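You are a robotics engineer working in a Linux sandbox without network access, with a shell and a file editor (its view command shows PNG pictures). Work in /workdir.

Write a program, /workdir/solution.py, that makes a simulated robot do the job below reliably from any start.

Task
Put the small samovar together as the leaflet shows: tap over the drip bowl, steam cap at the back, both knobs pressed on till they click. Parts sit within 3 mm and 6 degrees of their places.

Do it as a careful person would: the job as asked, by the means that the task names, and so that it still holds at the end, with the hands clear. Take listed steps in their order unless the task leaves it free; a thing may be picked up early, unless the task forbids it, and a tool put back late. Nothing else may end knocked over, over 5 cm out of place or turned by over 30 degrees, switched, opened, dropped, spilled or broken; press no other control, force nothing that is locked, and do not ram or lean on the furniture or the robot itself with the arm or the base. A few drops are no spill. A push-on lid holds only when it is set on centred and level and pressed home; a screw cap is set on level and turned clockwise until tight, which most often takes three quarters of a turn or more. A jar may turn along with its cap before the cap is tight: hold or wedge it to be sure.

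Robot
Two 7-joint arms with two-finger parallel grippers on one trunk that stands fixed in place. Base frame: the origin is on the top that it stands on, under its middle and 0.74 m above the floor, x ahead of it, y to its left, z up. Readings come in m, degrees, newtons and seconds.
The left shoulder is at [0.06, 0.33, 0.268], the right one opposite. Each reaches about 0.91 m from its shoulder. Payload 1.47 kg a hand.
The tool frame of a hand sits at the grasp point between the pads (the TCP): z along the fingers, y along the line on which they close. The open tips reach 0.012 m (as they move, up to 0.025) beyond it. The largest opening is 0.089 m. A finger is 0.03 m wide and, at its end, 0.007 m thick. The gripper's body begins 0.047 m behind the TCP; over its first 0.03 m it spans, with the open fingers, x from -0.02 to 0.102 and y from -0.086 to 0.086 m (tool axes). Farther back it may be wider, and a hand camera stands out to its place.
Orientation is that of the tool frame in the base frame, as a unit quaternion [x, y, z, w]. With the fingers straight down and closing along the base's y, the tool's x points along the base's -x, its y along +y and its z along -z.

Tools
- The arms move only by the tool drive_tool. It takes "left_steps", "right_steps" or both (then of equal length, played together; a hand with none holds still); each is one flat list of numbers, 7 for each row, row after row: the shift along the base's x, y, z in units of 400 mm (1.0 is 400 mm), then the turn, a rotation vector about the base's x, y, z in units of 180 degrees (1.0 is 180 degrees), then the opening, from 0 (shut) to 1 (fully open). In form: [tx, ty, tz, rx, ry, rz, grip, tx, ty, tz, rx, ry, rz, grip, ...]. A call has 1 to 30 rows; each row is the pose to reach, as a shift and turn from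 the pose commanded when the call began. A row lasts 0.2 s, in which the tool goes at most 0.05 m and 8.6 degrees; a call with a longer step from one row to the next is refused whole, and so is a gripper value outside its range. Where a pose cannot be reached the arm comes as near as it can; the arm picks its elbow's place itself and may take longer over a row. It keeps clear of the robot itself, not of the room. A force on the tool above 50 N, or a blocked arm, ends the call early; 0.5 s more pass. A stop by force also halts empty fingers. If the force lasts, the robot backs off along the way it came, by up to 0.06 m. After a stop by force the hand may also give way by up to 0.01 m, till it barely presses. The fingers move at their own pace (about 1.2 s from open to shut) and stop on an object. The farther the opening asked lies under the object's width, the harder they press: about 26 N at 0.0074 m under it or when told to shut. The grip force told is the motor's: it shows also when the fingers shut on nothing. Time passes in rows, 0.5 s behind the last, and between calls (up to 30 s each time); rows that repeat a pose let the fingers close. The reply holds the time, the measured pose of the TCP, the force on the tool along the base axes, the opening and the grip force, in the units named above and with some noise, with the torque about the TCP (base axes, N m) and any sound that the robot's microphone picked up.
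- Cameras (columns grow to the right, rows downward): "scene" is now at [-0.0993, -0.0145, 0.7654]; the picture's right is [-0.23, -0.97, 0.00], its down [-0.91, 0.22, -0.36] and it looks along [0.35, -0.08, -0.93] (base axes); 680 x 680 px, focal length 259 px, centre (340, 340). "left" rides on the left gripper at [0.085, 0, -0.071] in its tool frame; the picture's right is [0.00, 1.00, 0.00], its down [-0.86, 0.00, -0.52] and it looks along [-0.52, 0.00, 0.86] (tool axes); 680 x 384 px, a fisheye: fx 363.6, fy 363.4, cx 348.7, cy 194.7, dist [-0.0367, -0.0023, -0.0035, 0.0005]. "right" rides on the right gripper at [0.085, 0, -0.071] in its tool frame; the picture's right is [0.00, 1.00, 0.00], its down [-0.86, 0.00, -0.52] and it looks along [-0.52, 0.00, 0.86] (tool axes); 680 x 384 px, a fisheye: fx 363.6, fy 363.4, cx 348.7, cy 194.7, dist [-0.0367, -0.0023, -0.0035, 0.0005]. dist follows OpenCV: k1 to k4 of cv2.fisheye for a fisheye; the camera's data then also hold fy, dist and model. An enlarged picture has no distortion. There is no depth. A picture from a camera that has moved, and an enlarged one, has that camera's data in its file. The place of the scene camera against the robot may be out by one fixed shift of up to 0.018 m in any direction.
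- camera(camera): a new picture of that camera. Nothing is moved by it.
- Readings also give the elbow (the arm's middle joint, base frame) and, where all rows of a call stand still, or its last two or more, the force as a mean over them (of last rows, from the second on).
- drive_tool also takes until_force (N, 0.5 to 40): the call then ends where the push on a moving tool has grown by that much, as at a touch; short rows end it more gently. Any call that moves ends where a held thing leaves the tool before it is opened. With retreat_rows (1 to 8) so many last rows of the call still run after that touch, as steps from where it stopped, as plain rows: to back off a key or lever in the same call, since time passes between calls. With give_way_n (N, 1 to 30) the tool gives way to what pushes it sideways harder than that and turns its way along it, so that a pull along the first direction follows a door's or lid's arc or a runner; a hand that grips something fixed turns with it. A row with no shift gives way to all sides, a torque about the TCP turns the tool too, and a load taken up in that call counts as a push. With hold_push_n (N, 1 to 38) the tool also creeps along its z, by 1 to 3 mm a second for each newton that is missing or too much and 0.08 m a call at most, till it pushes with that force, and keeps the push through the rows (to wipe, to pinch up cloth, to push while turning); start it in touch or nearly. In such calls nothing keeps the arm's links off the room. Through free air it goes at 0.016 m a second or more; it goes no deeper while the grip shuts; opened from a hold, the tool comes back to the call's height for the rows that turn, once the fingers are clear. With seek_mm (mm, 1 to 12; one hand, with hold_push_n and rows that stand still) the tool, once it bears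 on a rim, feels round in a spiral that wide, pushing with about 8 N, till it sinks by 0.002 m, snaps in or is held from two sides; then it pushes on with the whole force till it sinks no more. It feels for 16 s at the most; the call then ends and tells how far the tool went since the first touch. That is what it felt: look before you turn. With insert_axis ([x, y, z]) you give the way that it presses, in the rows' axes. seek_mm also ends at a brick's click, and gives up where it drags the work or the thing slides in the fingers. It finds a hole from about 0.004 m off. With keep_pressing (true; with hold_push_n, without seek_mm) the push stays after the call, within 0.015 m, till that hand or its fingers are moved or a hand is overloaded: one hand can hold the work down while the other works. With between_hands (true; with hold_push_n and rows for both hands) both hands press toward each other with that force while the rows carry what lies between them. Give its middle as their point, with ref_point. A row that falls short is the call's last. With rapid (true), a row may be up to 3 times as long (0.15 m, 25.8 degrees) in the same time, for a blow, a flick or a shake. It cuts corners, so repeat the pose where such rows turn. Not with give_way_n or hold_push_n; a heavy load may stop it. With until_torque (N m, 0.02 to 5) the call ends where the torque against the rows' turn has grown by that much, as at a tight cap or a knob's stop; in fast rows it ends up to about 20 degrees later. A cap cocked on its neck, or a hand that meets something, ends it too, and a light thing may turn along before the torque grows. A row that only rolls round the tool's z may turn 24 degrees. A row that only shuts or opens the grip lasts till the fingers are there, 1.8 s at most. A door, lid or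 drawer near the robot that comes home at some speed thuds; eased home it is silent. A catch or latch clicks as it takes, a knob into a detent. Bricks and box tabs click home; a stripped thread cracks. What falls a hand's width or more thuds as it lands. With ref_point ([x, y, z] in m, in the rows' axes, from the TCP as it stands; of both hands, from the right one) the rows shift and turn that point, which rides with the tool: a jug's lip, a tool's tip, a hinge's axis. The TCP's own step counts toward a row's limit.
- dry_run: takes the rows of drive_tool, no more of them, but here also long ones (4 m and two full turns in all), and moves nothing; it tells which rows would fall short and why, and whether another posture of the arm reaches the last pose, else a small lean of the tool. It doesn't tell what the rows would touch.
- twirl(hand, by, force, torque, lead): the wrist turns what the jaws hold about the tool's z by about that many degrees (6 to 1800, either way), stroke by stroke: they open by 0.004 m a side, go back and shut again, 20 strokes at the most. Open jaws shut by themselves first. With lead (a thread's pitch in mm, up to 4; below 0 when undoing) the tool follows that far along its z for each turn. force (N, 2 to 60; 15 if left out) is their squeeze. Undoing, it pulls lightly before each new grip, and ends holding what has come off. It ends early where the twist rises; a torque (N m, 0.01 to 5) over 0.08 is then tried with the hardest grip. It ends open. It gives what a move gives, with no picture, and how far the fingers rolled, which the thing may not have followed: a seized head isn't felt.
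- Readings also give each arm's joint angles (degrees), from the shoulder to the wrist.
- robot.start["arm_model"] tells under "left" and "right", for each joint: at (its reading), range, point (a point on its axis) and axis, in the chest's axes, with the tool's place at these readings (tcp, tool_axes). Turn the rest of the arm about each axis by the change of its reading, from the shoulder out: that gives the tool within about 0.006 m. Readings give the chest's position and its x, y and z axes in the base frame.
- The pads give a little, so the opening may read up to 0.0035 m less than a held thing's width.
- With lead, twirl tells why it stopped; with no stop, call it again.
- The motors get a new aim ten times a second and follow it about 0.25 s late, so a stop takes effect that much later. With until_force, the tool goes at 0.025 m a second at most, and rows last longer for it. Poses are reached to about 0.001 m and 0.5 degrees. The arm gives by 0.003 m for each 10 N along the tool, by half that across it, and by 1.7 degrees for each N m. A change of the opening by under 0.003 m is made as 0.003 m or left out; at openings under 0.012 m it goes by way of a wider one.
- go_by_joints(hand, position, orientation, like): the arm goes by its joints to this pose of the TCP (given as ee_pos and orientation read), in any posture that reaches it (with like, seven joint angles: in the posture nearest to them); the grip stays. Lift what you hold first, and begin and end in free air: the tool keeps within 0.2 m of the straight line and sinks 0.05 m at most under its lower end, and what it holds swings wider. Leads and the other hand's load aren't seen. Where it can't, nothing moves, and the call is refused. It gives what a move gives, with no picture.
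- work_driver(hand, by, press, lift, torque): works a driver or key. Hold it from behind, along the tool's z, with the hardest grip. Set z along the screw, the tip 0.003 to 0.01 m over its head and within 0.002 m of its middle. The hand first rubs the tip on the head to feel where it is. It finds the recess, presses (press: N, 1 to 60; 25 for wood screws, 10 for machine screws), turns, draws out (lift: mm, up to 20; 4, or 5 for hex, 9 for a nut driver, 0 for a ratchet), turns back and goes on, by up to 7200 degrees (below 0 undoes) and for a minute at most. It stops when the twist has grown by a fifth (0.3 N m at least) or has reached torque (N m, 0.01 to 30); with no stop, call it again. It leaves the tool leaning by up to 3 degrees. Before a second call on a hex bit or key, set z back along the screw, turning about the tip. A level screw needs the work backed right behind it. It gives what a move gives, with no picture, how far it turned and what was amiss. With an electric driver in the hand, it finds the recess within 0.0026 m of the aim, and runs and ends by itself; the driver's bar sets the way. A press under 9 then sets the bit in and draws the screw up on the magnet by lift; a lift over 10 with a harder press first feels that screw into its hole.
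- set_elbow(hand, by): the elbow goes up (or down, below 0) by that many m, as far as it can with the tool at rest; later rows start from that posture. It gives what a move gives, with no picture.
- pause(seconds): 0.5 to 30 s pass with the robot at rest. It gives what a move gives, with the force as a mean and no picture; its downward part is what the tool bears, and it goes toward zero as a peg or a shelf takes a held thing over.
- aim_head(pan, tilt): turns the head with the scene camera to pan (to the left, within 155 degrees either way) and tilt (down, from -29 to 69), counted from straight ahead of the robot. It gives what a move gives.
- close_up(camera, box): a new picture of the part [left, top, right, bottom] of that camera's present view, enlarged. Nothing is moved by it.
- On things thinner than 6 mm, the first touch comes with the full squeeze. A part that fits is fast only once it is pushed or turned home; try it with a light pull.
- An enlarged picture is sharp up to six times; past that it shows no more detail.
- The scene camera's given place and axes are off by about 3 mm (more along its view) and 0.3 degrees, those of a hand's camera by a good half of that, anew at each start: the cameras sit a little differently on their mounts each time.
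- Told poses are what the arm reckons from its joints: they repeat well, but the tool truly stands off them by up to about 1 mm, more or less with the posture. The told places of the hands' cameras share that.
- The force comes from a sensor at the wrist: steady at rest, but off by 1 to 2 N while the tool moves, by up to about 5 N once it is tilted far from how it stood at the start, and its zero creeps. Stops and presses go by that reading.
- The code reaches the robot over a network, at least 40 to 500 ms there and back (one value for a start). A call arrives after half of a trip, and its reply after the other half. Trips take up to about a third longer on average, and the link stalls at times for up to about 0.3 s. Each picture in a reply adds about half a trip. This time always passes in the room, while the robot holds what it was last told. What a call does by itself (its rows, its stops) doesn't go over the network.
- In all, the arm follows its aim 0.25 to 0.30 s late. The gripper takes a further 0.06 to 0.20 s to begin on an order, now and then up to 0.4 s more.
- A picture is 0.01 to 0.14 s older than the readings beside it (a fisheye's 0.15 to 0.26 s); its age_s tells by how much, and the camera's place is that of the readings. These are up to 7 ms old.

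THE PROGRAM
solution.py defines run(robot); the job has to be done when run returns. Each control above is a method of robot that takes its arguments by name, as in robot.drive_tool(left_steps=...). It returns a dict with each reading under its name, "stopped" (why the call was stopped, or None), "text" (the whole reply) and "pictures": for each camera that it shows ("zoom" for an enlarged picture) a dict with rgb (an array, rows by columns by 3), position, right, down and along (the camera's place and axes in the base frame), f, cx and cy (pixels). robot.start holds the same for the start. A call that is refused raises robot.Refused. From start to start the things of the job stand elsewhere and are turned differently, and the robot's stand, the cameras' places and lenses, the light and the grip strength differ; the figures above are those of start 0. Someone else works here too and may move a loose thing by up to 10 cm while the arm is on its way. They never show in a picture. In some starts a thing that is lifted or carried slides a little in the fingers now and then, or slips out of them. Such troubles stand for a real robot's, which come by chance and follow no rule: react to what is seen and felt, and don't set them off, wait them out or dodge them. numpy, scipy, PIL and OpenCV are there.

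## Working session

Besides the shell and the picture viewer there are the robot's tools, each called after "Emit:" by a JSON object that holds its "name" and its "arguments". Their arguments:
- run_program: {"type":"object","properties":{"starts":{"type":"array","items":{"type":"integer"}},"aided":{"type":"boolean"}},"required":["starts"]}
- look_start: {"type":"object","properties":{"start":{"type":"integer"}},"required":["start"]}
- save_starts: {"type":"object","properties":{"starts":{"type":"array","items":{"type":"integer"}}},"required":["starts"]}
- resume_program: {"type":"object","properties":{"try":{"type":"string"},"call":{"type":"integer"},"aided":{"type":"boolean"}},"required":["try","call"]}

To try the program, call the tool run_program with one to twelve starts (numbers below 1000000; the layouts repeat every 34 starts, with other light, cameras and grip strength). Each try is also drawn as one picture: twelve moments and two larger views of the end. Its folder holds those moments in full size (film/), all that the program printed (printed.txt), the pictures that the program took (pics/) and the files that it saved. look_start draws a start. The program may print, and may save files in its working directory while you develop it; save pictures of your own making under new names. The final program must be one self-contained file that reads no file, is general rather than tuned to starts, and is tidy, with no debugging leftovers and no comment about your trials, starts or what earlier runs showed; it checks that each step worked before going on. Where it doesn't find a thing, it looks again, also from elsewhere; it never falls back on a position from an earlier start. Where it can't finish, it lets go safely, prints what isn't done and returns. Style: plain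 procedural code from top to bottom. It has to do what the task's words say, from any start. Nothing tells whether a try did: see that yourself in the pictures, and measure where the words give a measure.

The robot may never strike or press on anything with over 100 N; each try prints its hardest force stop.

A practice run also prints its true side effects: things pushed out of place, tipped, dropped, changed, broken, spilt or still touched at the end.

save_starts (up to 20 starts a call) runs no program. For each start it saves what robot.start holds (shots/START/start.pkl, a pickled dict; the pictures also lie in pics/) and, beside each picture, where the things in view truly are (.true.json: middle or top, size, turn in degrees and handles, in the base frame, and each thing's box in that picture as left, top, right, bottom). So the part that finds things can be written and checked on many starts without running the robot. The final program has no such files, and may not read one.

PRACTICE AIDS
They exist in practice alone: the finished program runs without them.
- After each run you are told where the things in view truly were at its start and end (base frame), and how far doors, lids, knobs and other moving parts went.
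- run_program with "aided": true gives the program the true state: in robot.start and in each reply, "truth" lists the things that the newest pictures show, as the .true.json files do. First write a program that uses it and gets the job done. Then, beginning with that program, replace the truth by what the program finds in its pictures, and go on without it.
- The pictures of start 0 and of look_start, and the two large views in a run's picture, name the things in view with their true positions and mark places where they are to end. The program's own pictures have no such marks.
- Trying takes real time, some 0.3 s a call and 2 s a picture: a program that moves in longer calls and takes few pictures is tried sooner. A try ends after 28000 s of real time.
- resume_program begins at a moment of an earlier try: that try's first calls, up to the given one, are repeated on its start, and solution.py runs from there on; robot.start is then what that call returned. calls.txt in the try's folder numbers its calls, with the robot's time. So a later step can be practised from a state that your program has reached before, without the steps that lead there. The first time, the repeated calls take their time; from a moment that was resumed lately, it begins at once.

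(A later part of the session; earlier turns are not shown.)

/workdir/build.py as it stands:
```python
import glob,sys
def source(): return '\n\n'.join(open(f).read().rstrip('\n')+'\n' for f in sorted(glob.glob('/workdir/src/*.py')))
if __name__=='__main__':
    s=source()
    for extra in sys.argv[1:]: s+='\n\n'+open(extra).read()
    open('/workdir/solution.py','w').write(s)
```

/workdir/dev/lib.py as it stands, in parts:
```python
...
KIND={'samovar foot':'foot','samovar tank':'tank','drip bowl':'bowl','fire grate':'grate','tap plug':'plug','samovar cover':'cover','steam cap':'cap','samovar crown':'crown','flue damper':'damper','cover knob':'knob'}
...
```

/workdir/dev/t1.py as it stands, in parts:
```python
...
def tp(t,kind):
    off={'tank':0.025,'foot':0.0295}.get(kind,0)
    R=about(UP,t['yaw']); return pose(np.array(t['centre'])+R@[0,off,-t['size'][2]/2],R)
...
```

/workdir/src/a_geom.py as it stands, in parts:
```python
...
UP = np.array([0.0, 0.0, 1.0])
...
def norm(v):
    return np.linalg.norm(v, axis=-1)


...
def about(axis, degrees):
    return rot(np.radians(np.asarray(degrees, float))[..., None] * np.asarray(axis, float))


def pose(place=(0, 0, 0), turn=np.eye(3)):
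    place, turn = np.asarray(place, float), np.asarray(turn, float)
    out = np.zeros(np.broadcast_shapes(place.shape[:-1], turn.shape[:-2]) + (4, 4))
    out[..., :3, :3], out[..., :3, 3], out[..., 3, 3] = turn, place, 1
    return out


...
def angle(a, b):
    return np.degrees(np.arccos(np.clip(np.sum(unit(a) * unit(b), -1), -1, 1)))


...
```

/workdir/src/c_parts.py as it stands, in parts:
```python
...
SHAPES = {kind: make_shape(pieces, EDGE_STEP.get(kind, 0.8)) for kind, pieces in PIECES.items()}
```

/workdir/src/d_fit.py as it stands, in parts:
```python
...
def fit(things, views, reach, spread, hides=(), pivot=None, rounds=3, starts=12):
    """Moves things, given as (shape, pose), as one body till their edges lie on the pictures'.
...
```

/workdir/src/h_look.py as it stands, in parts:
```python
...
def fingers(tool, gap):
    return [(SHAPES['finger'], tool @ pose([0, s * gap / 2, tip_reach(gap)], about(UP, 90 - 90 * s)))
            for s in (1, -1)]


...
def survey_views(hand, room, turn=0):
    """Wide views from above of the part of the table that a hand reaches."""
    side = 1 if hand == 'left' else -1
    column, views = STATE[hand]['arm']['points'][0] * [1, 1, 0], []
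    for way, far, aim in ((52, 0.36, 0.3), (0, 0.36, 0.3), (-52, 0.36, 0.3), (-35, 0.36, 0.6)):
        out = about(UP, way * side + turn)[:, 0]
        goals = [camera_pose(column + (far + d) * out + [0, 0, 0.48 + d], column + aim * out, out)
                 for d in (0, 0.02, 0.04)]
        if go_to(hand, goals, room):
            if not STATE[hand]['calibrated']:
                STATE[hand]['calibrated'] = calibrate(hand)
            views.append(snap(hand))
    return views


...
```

View /tmp/a.png

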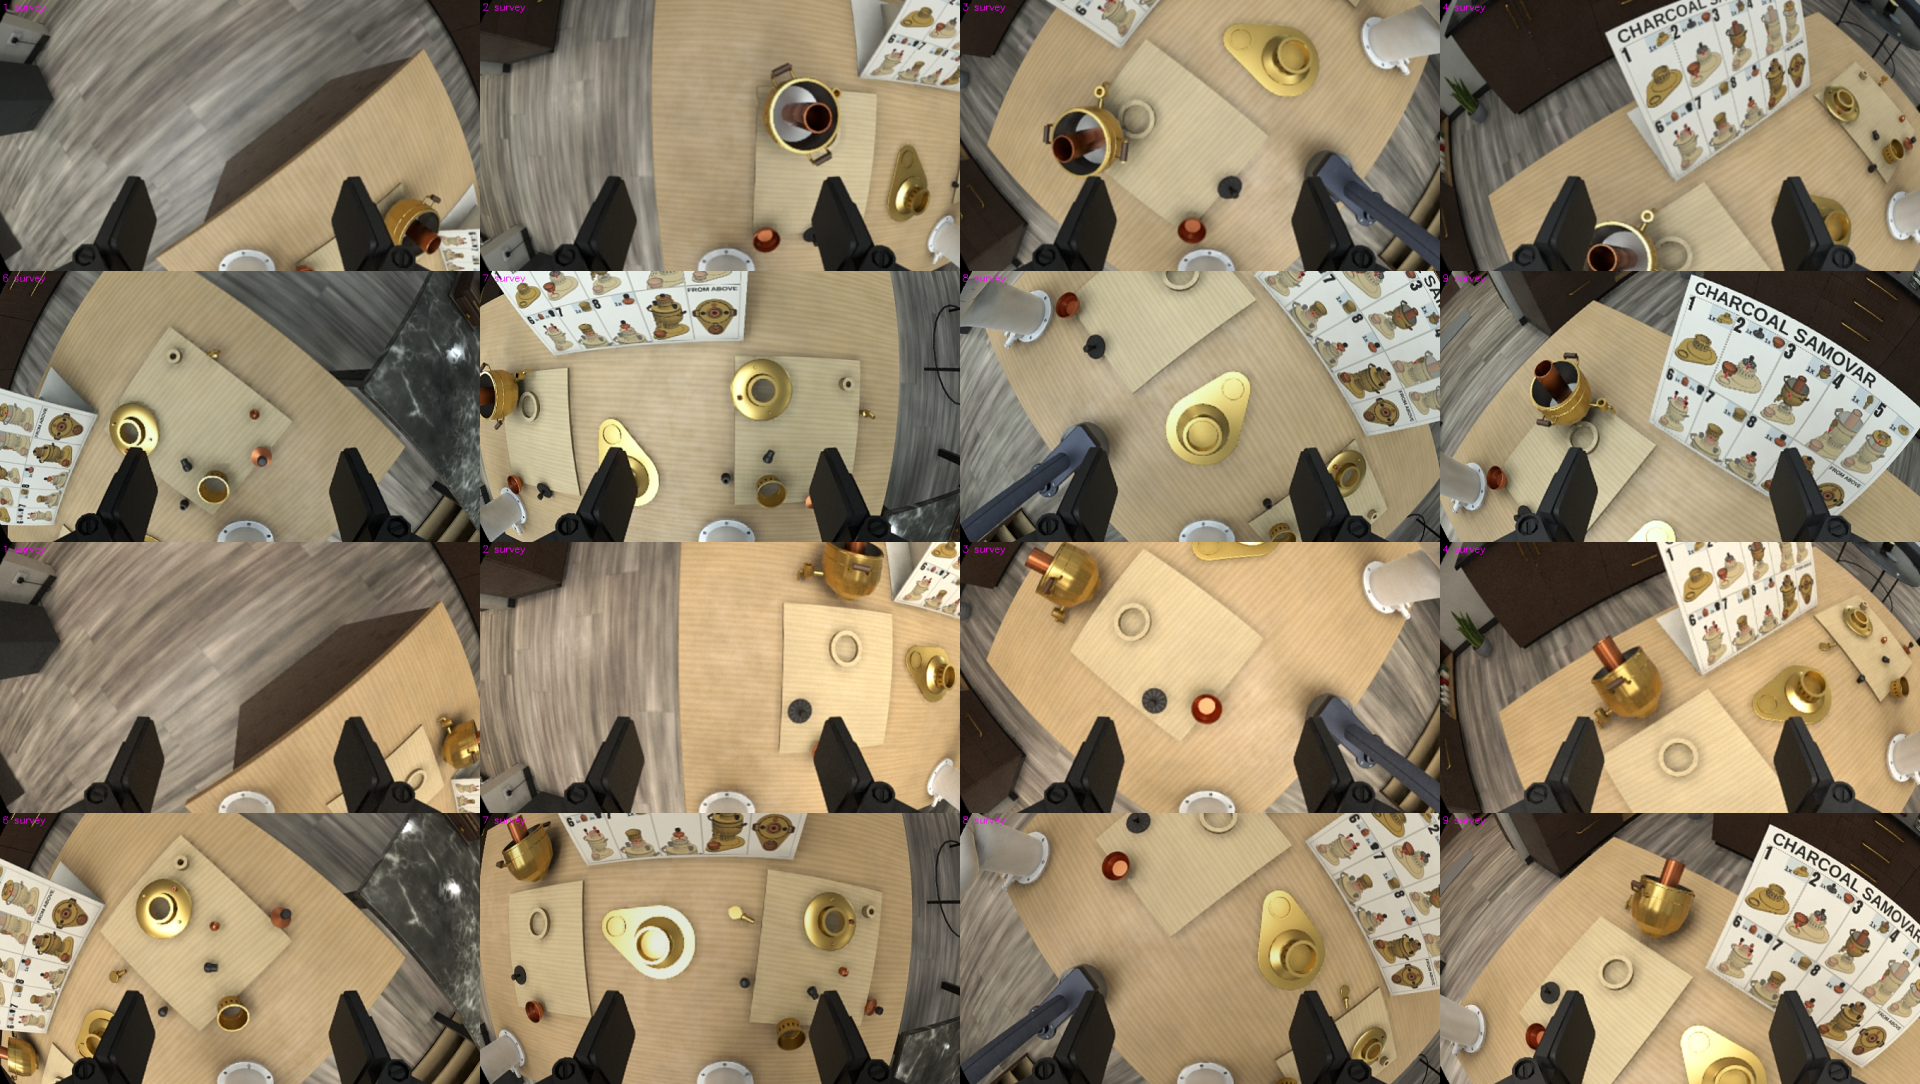

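View /tmp/b.png

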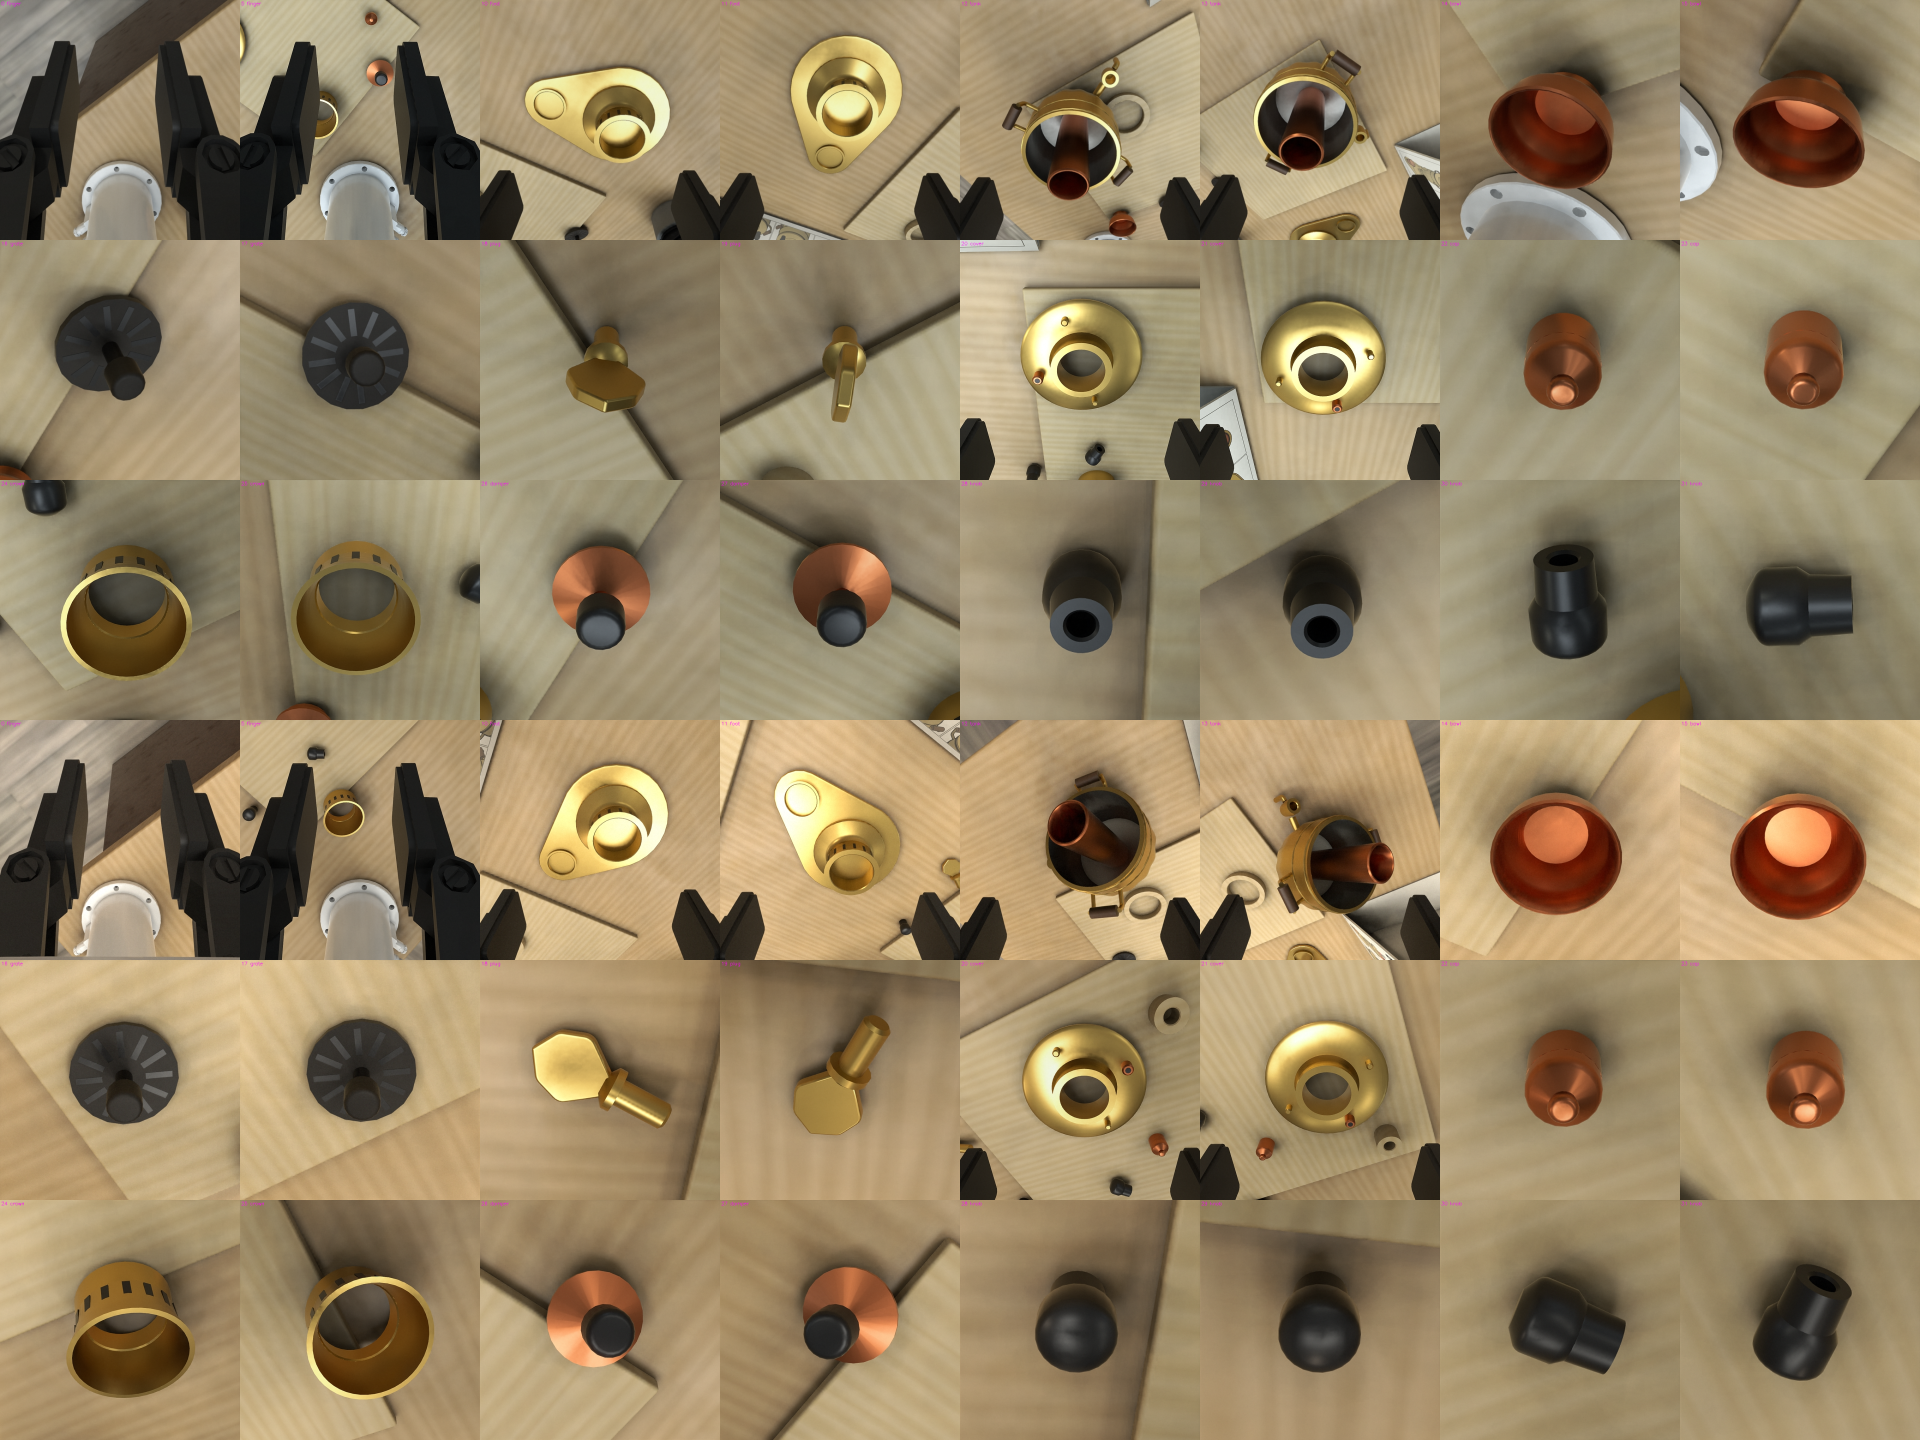

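```bash
cd /workdir && sed -i 's/for way, far, aim in ((52, 0.36, 0.3), (0, 0.36, 0.3), (-52, 0.36, 0.3), (-35, 0.36, 0.6)):/for way, aim in ((-52, 0.3), (-35, 0.6), (0, 0.3), (42, 0.3)):/; s/column + (far + d) \* out/column + (0.36 + d) * out/' src/h_look.py && python3 build.py dev/x_survey.py
```

```text
(no output)
```

Emit:
{"name": "run_program", "arguments": {"starts": [1,2,3,4,6,7,8,9,10,12,13,17], "aided": true}}

```text
start 1: the program ran to its end; ended at 170 s after 151 calls; force stops 0; side effects: none; picture: runs/011_start1/film.png
truly, at the start (base frame, m): samovar foot middle [0.322, -0.208, 0.03], turned 132.0 degrees; samovar tank middle [0.462, 0.144, 0.089], turned -28.0 degrees; drip bowl middle [0.236, 0.219, 0.024], turned -89.0 degrees; fire grate middle [0.269, 0.132, 0.026], turned 35.0 degrees; tap plug middle [0.312, -0.61, 0.036], turned 69.0 degrees; samovar cover middle [0.435, -0.478, 0.024], turned -90.0 degrees; steam cap middle [0.263, -0.583, 0.021], turned 24.0 degrees; samovar crown middle [0.229, -0.431, 0.029], turned 146.0 degrees; flue damper middle [0.199, -0.599, 0.024], turned 119.0 degrees; cover knob middle [0.371, -0.385, 0.014], turned 67.0 degrees; cover knob middle [0.27, -0.537, 0.019], turned 56.0 degrees; samovar leaflet middle [0.629, -0.255, 0.133], turned -90.0 degrees; samovar tank board middle [0.354, 0.119, 0.011], turned -95.0 degrees
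truly, at the end (base frame, m): samovar foot middle [0.322, -0.208, 0.03], turned 132.0 degrees; samovar tank middle [0.462, 0.144, 0.089], turned -28.0 degrees; drip bowl middle [0.236, 0.219, 0.024], turned -89.0 degrees; fire grate middle [0.269, 0.132, 0.026], turned 35.0 degrees; tap plug middle [0.312, -0.61, 0.036], turned 69.0 degrees; samovar cover middle [0.435, -0.478, 0.024], turned -90.0 degrees; steam cap middle [0.263, -0.583, 0.021], turned 24.0 degrees; samovar crown middle [0.229, -0.431, 0.029], turned 146.0 degrees; flue damper middle [0.199, -0.599, 0.024], turned 119.0 degrees; cover knob middle [0.371, -0.385, 0.014], turned 67.0 degrees; cover knob middle [0.27, -0.537, 0.019], turned 56.0 degrees
left 4 True right 4 True 170.5

start 2: the program ran to its end; ended at 249 s after 159 calls; force stops 0; side effects: none; picture: runs/011_start2/film.png
truly, at the start (base frame, m): samovar foot middle [0.388, -0.168, 0.03], turned -177.0 degrees; samovar tank middle [0.382, 0.233, 0.089], turned 86.0 degrees; drip bowl middle [0.229, 0.204, 0.024], turned -125.0 degrees; fire grate middle [0.225, -0.024, 0.026], turned -143.0 degrees; tap plug middle [0.505, -0.642, 0.036], turned 101.0 degrees; samovar cover middle [0.419, -0.396, 0.022], turned 80.0 degrees; steam cap middle [0.228, -0.541, 0.021], turned -62.0 degrees; samovar crown middle [0.394, -0.521, 0.029], turned 48.0 degrees; flue damper middle [0.224, -0.614, 0.029], turned -57.0 degrees; cover knob middle [0.29, -0.455, 0.018], turned 79.0 degrees; cover knob middle [0.289, -0.527, 0.018], turned 55.0 degrees; samovar leaflet middle [0.628, -0.215, 0.133], turned -90.0 degrees; samovar tank board middle [0.34, 0.111, 0.011], turned -83.0 degrees; samovar parts board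 middle [0.361, -0.537, 0.015], turned -92.0 degrees
truly, at the end (base frame, m): samovar foot middle [0.388, -0.168, 0.03], turned -177.0 degrees; samovar tank middle [0.382, 0.233, 0.089], turned 86.0 degrees; drip bowl middle [0.229, 0.204, 0.024], turned -125.0 degrees; fire grate middle [0.225, -0.024, 0.026], turned -143.0 degrees; tap plug middle [0.505, -0.642, 0.036], turned 101.0 degrees; samovar cover middle [0.419, -0.396, 0.022], turned 80.0 degrees; steam cap middle [0.228, -0.541, 0.021], turned -62.0 degrees; samovar crown middle [0.394, -0.521, 0.029], turned 48.0 degrees; flue damper middle [0.224, -0.614, 0.029], turned -57.0 degrees; cover knob middle [0.29, -0.455, 0.018], turned 79.0 degrees; cover knob middle [0.289, -0.527, 0.018], turned 55.0 degrees; samovar parts board middle [0.361, -0.537, 0.015], turned -92.0 degrees
left 4 True right 4 True 248.8

start 3: the program ran to its end; ended at 229 s after 168 calls; force stops 0; side effects: none; picture: runs/011_start3/film.png
truly, at the start (base frame, m): samovar foot middle [0.338, -0.234, 0.03], turned -71.0 degrees; samovar tank middle [0.433, 0.179, 0.089], turned -170.0 degrees; drip bowl middle [0.247, 0.241, 0.021], turned -38.0 degrees; fire grate middle [0.258, 0.099, 0.026], turned 51.0 degrees; tap plug middle [0.256, -0.527, 0.036], turned 87.0 degrees; samovar cover middle [0.463, -0.511, 0.024], turned -159.0 degrees; steam cap middle [0.202, -0.534, 0.021], turned 124.0 degrees; samovar crown middle [0.207, -0.411, 0.026], turned 28.0 degrees; flue damper middle [0.305, -0.631, 0.029], turned -100.0 degrees; cover knob middle [0.322, -0.397, 0.013], turned 124.0 degrees; cover knob middle [0.216, -0.48, 0.018], turned 129.0 degrees; samovar tank board middle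 [0.355, 0.093, 0.011], turned -94.0 degrees; samovar leaflet middle [0.628, -0.215, 0.133], turned -90.0 degrees
truly, at the end (base frame, m): samovar foot middle [0.338, -0.234, 0.03], turned -71.0 degrees; samovar tank middle [0.433, 0.179, 0.089], turned -170.0 degrees; drip bowl middle [0.247, 0.241, 0.021], turned -38.0 degrees; fire grate middle [0.258, 0.099, 0.026], turned 51.0 degrees; tap plug middle [0.256, -0.527, 0.036], turned 87.0 degrees; samovar cover middle [0.463, -0.511, 0.024], turned -159.0 degrees; steam cap middle [0.202, -0.534, 0.021], turned 124.0 degrees; samovar crown middle [0.207, -0.411, 0.026], turned 28.0 degrees; flue damper middle [0.305, -0.631, 0.029], turned -100.0 degrees; cover knob middle [0.322, -0.397, 0.013], turned 124.0 degrees; cover knob middle [0.216, -0.48, 0.018], turned 129.0 degrees; samovar parts board middle [0.349, -0.538, 0.015], turned -85.0 degrees
left 4 True right 4 True 228.7

start 4: the program ran to its end; ended at 186 s after 161 calls; force stops 0; side effects: none; picture: runs/011_start4/film.png
truly, at the start (base frame, m): samovar foot middle [0.263, -0.208, 0.03], turned 19.0 degrees; samovar tank middle [0.366, 0.188, 0.089], turned 131.0 degrees; drip bowl middle [0.196, 0.234, 0.024], turned -117.0 degrees; fire grate middle [0.155, -0.008, 0.026], turned 174.0 degrees; tap plug middle [0.381, -0.388, 0.027], turned 23.0 degrees; samovar cover middle [0.344, -0.481, 0.024], turned -170.0 degrees; steam cap middle [0.148, -0.669, 0.009], turned 2.0 degrees; samovar crown middle [0.102, -0.47, 0.027], turned 12.0 degrees; flue damper middle [0.094, -0.626, 0.024], turned 177.0 degrees; cover knob middle [0.229, -0.459, 0.018], turned 94.0 degrees; cover knob middle [0.211, -0.55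, 0.018], turned -47.0 degrees; samovar leaflet middle [0.529, -0.227, 0.133], turned -89.0 degrees; samovar tank board middle [0.241, 0.11, 0.011], turned -90.0 degrees; samovar parts board middle [0.26, -0.525, 0.015], turned -90.0 degrees
truly, at the end (base frame, m): samovar foot middle [0.263, -0.208, 0.03], turned 19.0 degrees; samovar tank middle [0.366, 0.188, 0.089], turned 131.0 degrees; drip bowl middle [0.196, 0.234, 0.024], turned -117.0 degrees; fire grate middle [0.155, -0.008, 0.026], turned 174.0 degrees; tap plug middle [0.381, -0.388, 0.027], turned 23.0 degrees; samovar cover middle [0.344, -0.481, 0.024], turned -170.0 degrees; steam cap middle [0.148, -0.669, 0.009], turned 2.0 degrees; samovar crown middle [0.102, -0.47, 0.027], turned 12.0 degrees; flue damper middle [0.094, -0.626, 0.024], turned 177.0 degrees; cover knob middle [0.229, -0.459, 0.018], turned 94.0 degrees; cover knob middle [0.211, -0.55, 0.018], turned -47.0 degrees; samovar parts board middle [0.26, -0.525, 0.015], turned -90.0 degrees
left 4 True right 4 True 185.6

start 6: the program ran to its end; ended at 225 s after 150 calls; force stops 0; side effects: none; picture: runs/011_start6/film.png
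truly, at the start (base frame, m): samovar foot middle [0.377, -0.232, 0.03], turned 73.0 degrees; samovar tank middle [0.487, 0.107, 0.089], turned -177.0 degrees; drip bowl middle [0.198, 0.195, 0.021], turned 126.0 degrees; fire grate middle [0.302, 0.087, 0.026], turned -89.0 degrees; tap plug middle [0.264, -0.569, 0.036], turned -154.0 degrees; samovar cover middle [0.408, -0.448, 0.024], turned -172.0 degrees; steam cap middle [0.465, -0.537, 0.021], turned 59.0 degrees; samovar crown middle [0.215, -0.67, 0.025], turned -55.0 degrees; flue damper middle [0.208, -0.45, 0.029], turned 141.0 degrees; cover knob middle [0.281, -0.423, 0.019], turned 106.0 degrees; cover knob middle [0.264, -0.518, 0.019], turned -82.0 degrees; samovar tank board middle [0.359, 0.073, 0.011], turned -89.0 degrees; samovar leaflet middle [0.628, -0.215, 0.133], turned -90.0 degrees
truly, at the end (base frame, m): samovar foot middle [0.377, -0.232, 0.03], turned 73.0 degrees; samovar tank middle [0.487, 0.107, 0.089], turned -177.0 degrees; drip bowl middle [0.198, 0.195, 0.021], turned 126.0 degrees; fire grate middle [0.302, 0.087, 0.026], turned -89.0 degrees; tap plug middle [0.264, -0.569, 0.036], turned -154.0 degrees; samovar cover middle [0.408, -0.448, 0.024], turned -172.0 degrees; steam cap middle [0.465, -0.537, 0.021], turned 59.0 degrees; samovar crown middle [0.215, -0.67, 0.025], turned -55.0 degrees; flue damper middle [0.208, -0.45, 0.029], turned 141.0 degrees; cover knob middle [0.281, -0.423, 0.019], turned 106.0 degrees; cover knob middle [0.264, -0.518, 0.019], turned -82.0 degrees; samovar parts board middle [0.356, -0.529, 0.015], turned -89.0 degrees
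left 4 True right 4 True 224.6

start 7: the program ran to its end; ended at 175 s after 154 calls; force stops 0; side effects: none; picture: runs/011_start7/film.png
truly, at the start (base frame, m): samovar foot middle [0.427, -0.255, 0.03], turned 2.0 degrees; samovar tank middle [0.397, 0.214, 0.089], turned -136.0 degrees; drip bowl middle [0.234, 0.128, 0.024], turned -12.0 degrees; fire grate middle [0.424, 0.004, 0.026], turned -129.0 degrees; tap plug middle [0.466, -0.567, 0.036], turned -84.0 degrees; samovar cover middle [0.433, -0.481, 0.024], turned -92.0 degrees; steam cap middle [0.272, -0.635, 0.021], turned -6.0 degrees; samovar crown middle [0.241, -0.483, 0.029], turned 30.0 degrees; flue damper middle [0.219, -0.587, 0.029], turned -43.0 degrees; cover knob middle [0.276, -0.391, 0.019], turned -71.0 degrees; cover knob middle [0.356, -0.437, 0.019], turned 83.0 degrees; samovar leaflet middle [0.632, -0.238, 0.133], turned -90.0 degrees; samovar tank board middle [0.356, 0.096, 0.011], turned -88.0 degrees
truly, at the end (base frame, m): samovar foot middle [0.427, -0.255, 0.03], turned 2.0 degrees; samovar tank middle [0.397, 0.214, 0.089], turned -136.0 degrees; drip bowl middle [0.234, 0.128, 0.024], turned -12.0 degrees; fire grate middle [0.424, 0.004, 0.026], turned -129.0 degrees; tap plug middle [0.466, -0.567, 0.036], turned -84.0 degrees; samovar cover middle [0.433, -0.481, 0.024], turned -92.0 degrees; steam cap middle [0.272, -0.635, 0.021], turned -6.0 degrees; samovar crown middle [0.241, -0.483, 0.029], turned 30.0 degrees; flue damper middle [0.219, -0.587, 0.029], turned -43.0 degrees; cover knob middle [0.276, -0.391, 0.019], turned -71.0 degrees; cover knob middle [0.356, -0.437, 0.019], turned 83.0 degrees
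left 4 True right 4 True 175.3

start 8: the program ran to its end; ended at 217 s after 178 calls; force stops 0; side effects: none; picture: runs/011_start8/film.png
truly, at the start (base frame, m): samovar foot middle [0.239, -0.205, 0.03], turned -1.0 degrees; samovar tank middle [0.349, 0.172, 0.089], turned 127.0 degrees; drip bowl middle [0.137, 0.236, 0.021], turned 100.0 degrees; fire grate middle [0.136, 0.085, 0.026], turned 66.0 degrees; tap plug middle [0.237, -0.575, 0.036], turned -150.0 degrees; samovar cover middle [0.302, -0.401, 0.024], turned 10.0 degrees; steam cap middle [0.324, -0.613, 0.021], turned 81.0 degrees; samovar crown middle [0.127, -0.507, 0.029], turned 47.0 degrees; flue damper middle [0.423, -0.557, 0.025], turned -117.0 degrees; cover knob middle [0.185, -0.42, 0.019], turned 101.0 degrees; cover knob middle [0.248, -0.534, 0.019], turned -162.0 degrees; samovar leaflet middle [0.528, -0.225, 0.133], turned -91.0 degrees; samovar tank board middle [0.26, 0.095, 0.011], turned -90.0 degrees
truly, at the end (base frame, m): samovar foot middle [0.239, -0.205, 0.03], turned -1.0 degrees; samovar tank middle [0.349, 0.172, 0.089], turned 127.0 degrees; drip bowl middle [0.137, 0.236, 0.021], turned 100.0 degrees; fire grate middle [0.136, 0.085, 0.026], turned 66.0 degrees; tap plug middle [0.237, -0.575, 0.036], turned -150.0 degrees; samovar cover middle [0.302, -0.401, 0.024], turned 10.0 degrees; steam cap middle [0.324, -0.613, 0.021], turned 81.0 degrees; samovar crown middle [0.127, -0.507, 0.029], turned 47.0 degrees; flue damper middle [0.423, -0.557, 0.025], turned -117.0 degrees; cover knob middle [0.185, -0.42, 0.019], turned 101.0 degrees; cover knob middle [0.248, -0.534, 0.019], turned -162.0 degrees; samovar parts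 board middle [0.26, -0.524, 0.015], turned -90.0 degrees
left 4 True right 4 True 216.8

start 9: the program ran to its end; ended at 218 s after 158 calls; force stops 0; side effects: none; picture: runs/011_start9/film.png
truly, at the start (base frame, m): samovar foot middle [0.239, -0.202, 0.03], turned -9.0 degrees; samovar tank middle [0.389, 0.261, 0.089], turned 135.0 degrees; drip bowl middle [0.215, 0.252, 0.024], turned 38.0 degrees; fire grate middle [0.151, 0.13, 0.023], turned 64.0 degrees; tap plug middle [0.257, -0.556, 0.036], turned -70.0 degrees; samovar cover middle [0.457, -0.491, 0.024], turned -150.0 degrees; steam cap middle [0.216, -0.534, 0.021], turned -148.0 degrees; samovar crown middle [0.144, -0.584, 0.026], turned -131.0 degrees; flue damper middle [0.283, -0.494, 0.029], turned 12.0 degrees; cover knob middle [0.258, -0.377, 0.019], turned 157.0 degrees; cover knob middle [0.28, -0.415, 0.019], turned 117.0 degrees; samovar leaflet middle [0.578, -0.165, 0.133], turned -90.0 degrees; samovar tank board middle [0.313, 0.127, 0.011], turned -91.0 degrees
truly, at the end (base frame, m): samovar foot middle [0.239, -0.202, 0.03], turned -9.0 degrees; samovar tank middle [0.389, 0.261, 0.089], turned 135.0 degrees; drip bowl middle [0.215, 0.252, 0.024], turned 38.0 degrees; fire grate middle [0.151, 0.13, 0.023], turned 64.0 degrees; tap plug middle [0.257, -0.556, 0.036], turned -70.0 degrees; samovar cover middle [0.457, -0.491, 0.024], turned -150.0 degrees; steam cap middle [0.216, -0.534, 0.021], turned -148.0 degrees; samovar crown middle [0.144, -0.584, 0.026], turned -131.0 degrees; flue damper middle [0.283, -0.494, 0.029], turned 12.0 degrees; cover knob middle [0.258, -0.377, 0.019], turned 157.0 degrees; cover knob middle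 [0.28, -0.415, 0.019], turned 117.0 degrees; samovar parts board middle [0.31, -0.475, 0.015], turned -90.0 degrees
left 4 True right 4 True no foot 218.3

start 10: the program ran to its end; ended at 206 s after 179 calls; force stops 0; side effects: none; picture: runs/011_start10/film.png
truly, at the start (base frame, m): samovar foot middle [0.219, 0.132, 0.03], turned -27.0 degrees; samovar tank middle [0.461, 0.48, 0.089], turned 33.0 degrees; drip bowl middle [0.272, 0.442, 0.024], turned 9.0 degrees; fire grate middle [0.175, 0.347, 0.026], turned -170.0 degrees; tap plug middle [0.211, -0.29, 0.036], turned -143.0 degrees; samovar cover middle [0.459, -0.191, 0.024], turned 98.0 degrees; steam cap middle [0.133, -0.268, 0.009], turned -11.0 degrees; samovar crown middle [0.193, -0.055, 0.029], turned -66.0 degrees; flue damper middle [0.147, -0.199, 0.025], turned 104.0 degrees; cover knob middle [0.256, -0.178, 0.019], turned -58.0 degrees; cover knob middle [0.297, -0.202, 0.019], turned 63.0 degrees; samovar parts board middle [0.31, -0.175, 0.015], turned -90.0 degrees; samovar leaflet middle [0.578, 0.135, 0.133], turned -90.0 degrees
truly, at the end (base frame, m): samovar foot middle [0.219, 0.132, 0.03], turned -27.0 degrees; samovar tank middle [0.461, 0.48, 0.089], turned 33.0 degrees; drip bowl middle [0.272, 0.442, 0.024], turned 9.0 degrees; fire grate middle [0.175, 0.347, 0.026], turned -170.0 degrees; tap plug middle [0.211, -0.29, 0.036], turned -143.0 degrees; samovar cover middle [0.459, -0.191, 0.024], turned 98.0 degrees; steam cap middle [0.133, -0.268, 0.009], turned -11.0 degrees; samovar crown middle [0.193, -0.055, 0.029], turned -66.0 degrees; flue damper middle [0.147, -0.199, 0.025], turned 104.0 degrees; cover knob middle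 [0.256, -0.178, 0.019], turned -58.0 degrees; cover knob middle [0.297, -0.202, 0.019], turned 63.0 degrees
left 4 True right 4 True 206.3

start 12: the program ran to its end; ended at 170 s after 152 calls; force stops 0; side effects: none; picture: runs/011_start12/film.png
truly, at the start (base frame, m): samovar foot middle [0.377, -0.225, 0.03], turned -10.0 degrees; samovar tank middle [0.384, 0.141, 0.089], turned 22.0 degrees; drip bowl middle [0.24, 0.138, 0.024], turned -172.0 degrees; fire grate middle [0.2, -0.003, 0.025], turned -135.0 degrees; tap plug middle [0.419, -0.613, 0.036], turned -86.0 degrees; samovar cover middle [0.435, -0.421, 0.024], turned -98.0 degrees; steam cap middle [0.248, -0.634, 0.021], turned -50.0 degrees; samovar crown middle [0.249, -0.512, 0.029], turned -55.0 degrees; flue damper middle [0.343, -0.521, 0.029], turned -178.0 degrees; cover knob middle [0.171, -0.383, 0.009], turned 63.0 degrees; cover knob middle [0.333, -0.465, 0.019], turned 57.0 degrees; samovar leaflet middle [0.628, -0.215, 0.133], turned -90.0 degrees; samovar tank board middle [0.349, 0.093, 0.011], turned -85.0 degrees
truly, at the end (base frame, m): samovar foot middle [0.377, -0.225, 0.03], turned -10.0 degrees; samovar tank middle [0.384, 0.141, 0.089], turned 22.0 degrees; drip bowl middle [0.24, 0.138, 0.024], turned -172.0 degrees; fire grate middle [0.2, -0.003, 0.025], turned -135.0 degrees; tap plug middle [0.419, -0.613, 0.036], turned -86.0 degrees; samovar cover middle [0.435, -0.421, 0.024], turned -98.0 degrees; steam cap middle [0.248, -0.634, 0.021], turned -50.0 degrees; samovar crown middle [0.249, -0.512, 0.029], turned -55.0 degrees; flue damper middle [0.343, -0.521, 0.029], turned -178.0 degrees; cover knob middle [0.171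, -0.383, 0.009], turned 63.0 degrees; cover knob middle [0.333, -0.465, 0.019], turned 57.0 degrees; samovar parts board middle [0.36, -0.525, 0.015], turned -90.0 degrees
left 4 True right 4 True 170.4

start 13: the program ran to its end; ended at 210 s after 163 calls; force stops 0; side effects: none; picture: runs/011_start13/film.png
truly, at the start (base frame, m): samovar foot middle [0.355, -0.207, 0.03], turned 73.0 degrees; samovar tank middle [0.38, 0.163, 0.089], turned 2.0 degrees; drip bowl middle [0.195, 0.211, 0.02], turned -178.0 degrees; fire grate middle [0.221, 0.074, 0.026], turned -9.0 degrees; tap plug middle [0.323, -0.665, 0.027], turned -10.0 degrees; samovar cover middle [0.291, -0.384, 0.022], turned 96.0 degrees; steam cap middle [0.382, -0.63, 0.021], turned 45.0 degrees; samovar crown middle [0.24, -0.507, 0.029], turned 33.0 degrees; flue damper middle [0.231, -0.646, 0.029], turned -48.0 degrees; cover knob middle [0.196, -0.419, 0.012], turned 162.0 degrees; cover knob middle [0.323, -0.549, 0.019], turned -50.0 degrees; samovar leaflet middle [0.631, -0.194, 0.133], turned -92.0 degrees; samovar tank board middle [0.333, 0.07, 0.011], turned -101.0 degrees
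truly, at the end (base frame, m): samovar foot middle [0.355, -0.207, 0.03], turned 73.0 degrees; samovar tank middle [0.38, 0.163, 0.089], turned 2.0 degrees; drip bowl middle [0.195, 0.211, 0.02], turned -178.0 degrees; fire grate middle [0.221, 0.074, 0.026], turned -9.0 degrees; tap plug middle [0.323, -0.665, 0.027], turned -10.0 degrees; samovar cover middle [0.291, -0.384, 0.022], turned 96.0 degrees; steam cap middle [0.382, -0.63, 0.021], turned 45.0 degrees; samovar crown middle [0.24, -0.507, 0.029], turned 33.0 degrees; flue damper middle [0.231, -0.646, 0.029], turned -48.0 degrees; cover knob middle [0.196, -0.419, 0.012], turned 162.0 degrees; cover knob middle [0.323, -0.549, 0.019], turned -50.0 degrees; samovar parts board middle [0.36, -0.525, 0.015], turned -90.0 degrees
left 4 True right 4 True no knob no knob 209.8

start 17: the program ran to its end; ended at 215 s after 157 calls; force stops 0; side effects: none; picture: runs/011_start17/film.png
truly, at the start (base frame, m): samovar foot middle [0.239, -0.168, 0.03], turned 8.0 degrees; samovar tank middle [0.328, 0.22, 0.089], turned 151.0 degrees; drip bowl middle [0.104, 0.169, 0.024], turned 41.0 degrees; fire grate middle [0.244, 0.002, 0.026], turned -163.0 degrees; tap plug middle [0.466, -0.517, 0.007], turned 68.0 degrees; samovar cover middle [0.33, -0.48, 0.024], turned -90.0 degrees; steam cap middle [0.357, -0.593, 0.021], turned 113.0 degrees; samovar crown middle [0.136, -0.609, 0.029], turned -129.0 degrees; flue damper middle [0.255, -0.648, 0.029], turned 180.0 degrees; cover knob middle [0.272, -0.355, 0.009], turned -169.0 degrees; cover knob middle [0.216, -0.556, 0.019], turned -9.0 degrees; samovar leaflet middle [0.528, -0.215, 0.133], turned -90.0 degrees; samovar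 tank board middle [0.247, 0.107, 0.011], turned -87.0 degrees; samovar parts board middle [0.26, -0.525, 0.015], turned -90.0 degrees
truly, at the end (base frame, m): samovar foot middle [0.239, -0.168, 0.03], turned 8.0 degrees; samovar tank middle [0.328, 0.22, 0.089], turned 151.0 degrees; drip bowl middle [0.104, 0.169, 0.024], turned 41.0 degrees; fire grate middle [0.244, 0.002, 0.026], turned -163.0 degrees; tap plug middle [0.466, -0.517, 0.007], turned 68.0 degrees; samovar cover middle [0.33, -0.48, 0.024], turned -90.0 degrees; steam cap middle [0.357, -0.593, 0.021], turned 113.0 degrees; samovar crown middle [0.136, -0.609, 0.029], turned -129.0 degrees; flue damper middle [0.255, -0.648, 0.029], turned 180.0 degrees; cover knob middle [0.272, -0.355, 0.009], turned -169.0 degrees; cover knob middle [0.216, -0.556, 0.019], turned -9.0 degrees; samovar parts board middle [0.26, -0.525, 0.015], turned -90.0 degrees
left 4 True right 4 True no bowl no bowl 214.8
```

```bash
cd /workdir/dev; cat > data.py <<'E'
from lib import *
from t1 import tp
import glob
RUNS=sorted([os.path.basename(os.path.dirname(f)) for f in glob.glob('../runs/01[01]_*/views.pkl')],key=lambda r:int(r.split('start')[1]))
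def thaw(d):
    v=dict(d); v['image']=cv2.GaussianBlur(d['rgb'].astype(np.float32),(0,0),0.9); v['hides']=fingers(d['tool'],d['width']); return v
def load(run):
    D,T=pickle.load(open(f'../runs/{run}/views.pkl','rb'))
    return [thaw(d) for d in D if d['tag']=='survey'],[thaw(d) for d in D if d['tag'] not in('survey','finger')],T
def refs(run):
    S,C,T=load(run); out=[]
    for t in T:
        kind=KIND.get(t['name'])
        if not kind: continue
        vs=[v for v in C if v['tag']==kind and norm(v['target']-t['centre'])<0.01]; s=SHAPES[kind]
        mid=np.array([0,-{'tank':.025,'foot':.0295}.get(kind,0),t['size'][2]/2])
        if t['tilt']==0: cands=[tp(t,kind)]
        else: cands=[pose(t['centre'],about(UP,a)@about([0,1,0],t['tilt'])@about(UP,b))@pose(-mid) for a in range(0,360,20) for b in {'plug':[0,90],'tank':range(0,360,20),'cover':[t['yaw']-a]}.get(kind,[0])]
        if not vs: out.append(dict(kind=kind,pose=cands[0],t=t,q=0)); continue
        res=[]
        for p in cands:
            m,q=fit([(s,p)],vs,0.003,[0.001]*3+([.3,.3,1] if t['tilt']==0 else [6,6,6]),rounds=3 if len(cands)<100 else 1,starts=4); res.append((q,m@p))
        q,p=max(res,key=lambda r:r[0]); m,q=fit([(s,p)],vs,0.002,[.001]*3+[2]*3); out.append(dict(kind=kind,pose=m@p,t=t,q=q))
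    return out
if __name__=='__main__':
    R={}
    for run in RUNS:
        R[run]=refs(run); print(run,' '.join(f"{o['kind']}:{o['q']:.2f}"+(f"({o['t']['tilt']}/{angle(o['pose'][:3,2],UP):.0f})" if o['t']['tilt'] else '') for o in R[run]),flush=True)
    pickle.dump(R,open('refs.pkl','wb'))
E
time python3 data.py
```

```text
010_start0 foot:0.88 tank:0.89 bowl:0.91 grate:0.85(20/19) plug:0.89 cover:0.93 cap:0.86 crown:0.81 damper:0.87 knob:0.97(180/180) knob:0.82(93/93)
011_start1 foot:0.83 tank:0.87 bowl:0.76 grate:0.74 plug:0.82 cover:0.91 cap:0.86 crown:0.90 damper:0.89(22/22) knob:0.83(44/43) knob:0.92(93/94)
011_start2 foot:0.86 tank:0.89 bowl:0.91 grate:0.87 plug:0.88 cover:0.95(9/9) cap:0.89 crown:0.81 damper:0.89 knob:0.82(93/93) knob:0.91(93/93)
011_start3 foot:0.86 tank:0.69(1/1) bowl:0.88(25/25) grate:0.88 plug:0.78 cover:0.94 cap:0.89 crown:0.74(16/17) damper:0.92 knob:0.98(143/144) knob:0.89(93/94)
011_start4 foot:0.85 tank:0.89 bowl:0.85 grate:0.78 plug:0.79 cover:0.93 cap:0.83(90/88) crown:0.84(19/20) damper:0.87(23/23) knob:0.90(93/94) knob:0.86(93/94)
011_start6 foot:0.84 tank:0.84(1/0) bowl:0.77(26/26) grate:0.75 plug:0.88 cover:0.93 cap:0.87 crown:0.92(13/13) damper:0.85 knob:0.90(93/93) knob:0.84(93/92)
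011_start7 foot:0.78 tank:0.84 bowl:0.75 grate:0.71 plug:0.86 cover:0.92 cap:0.86 crown:0.85 damper:0.86 knob:0.90(93/93) knob:0.86(93/94)
011_start8 foot:0.81 tank:0.74(1/1) bowl:0.65(24/25) grate:0.86 plug:0.86 cover:0.91 cap:0.88 crown:0.81 damper:0.85(31/31) knob:0.89(93/94) knob:0.92(93/94)
011_start9 foot:0.86 tank:0.83 bowl:0.71 grate:0.66(17/17) plug:0.77 cover:0.90 cap:0.70 crown:0.73(14/13) damper:0.71 knob:0.78(93/93) knob:0.79(93/94)
011_start10 foot:0.84 tank:0.88 bowl:0.89 grate:0.80 plug:0.72 cover:0.92 cap:0.91(125/126) crown:0.85 damper:0.89(29/29) knob:0.91(93/94) knob:0.84(93/94)
011_start12 foot:0.86 tank:0.89 bowl:0.79 grate:0.81(23/23) plug:0.84 cover:0.93 cap:0.88 crown:0.85 damper:0.86 knob:0.78(93/92) knob:0.85(93/94)
011_start13 foot:0.85 tank:0.86 bowl:0.77(21/21) grate:0.73 plug:0.88 cover:0.94(9/9) cap:0.90 crown:0.95 damper:0.92 knob:0.00(110/110) knob:0.75(93/91)
011_start17 foot:0.85 tank:0.88 bowl:0.00 grate:0.87 plug:0.88(100/100) cover:0.93 cap:0.72 crown:0.83 damper:0.92 knob:0.78(79/79) knob:0.79(93/92)
010_start18 foot:0.84 tank:0.52(47/46) bowl:0.90 grate:0.89 plug:0.78(100/100) cover:0.82 cap:0.78 crown:0.85(16/16) damper:0.81(20/20) knob:0.64 knob:0.81(93/94)
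real	1m24.324s
user	2m4.321s
sys	0m0.806s
```

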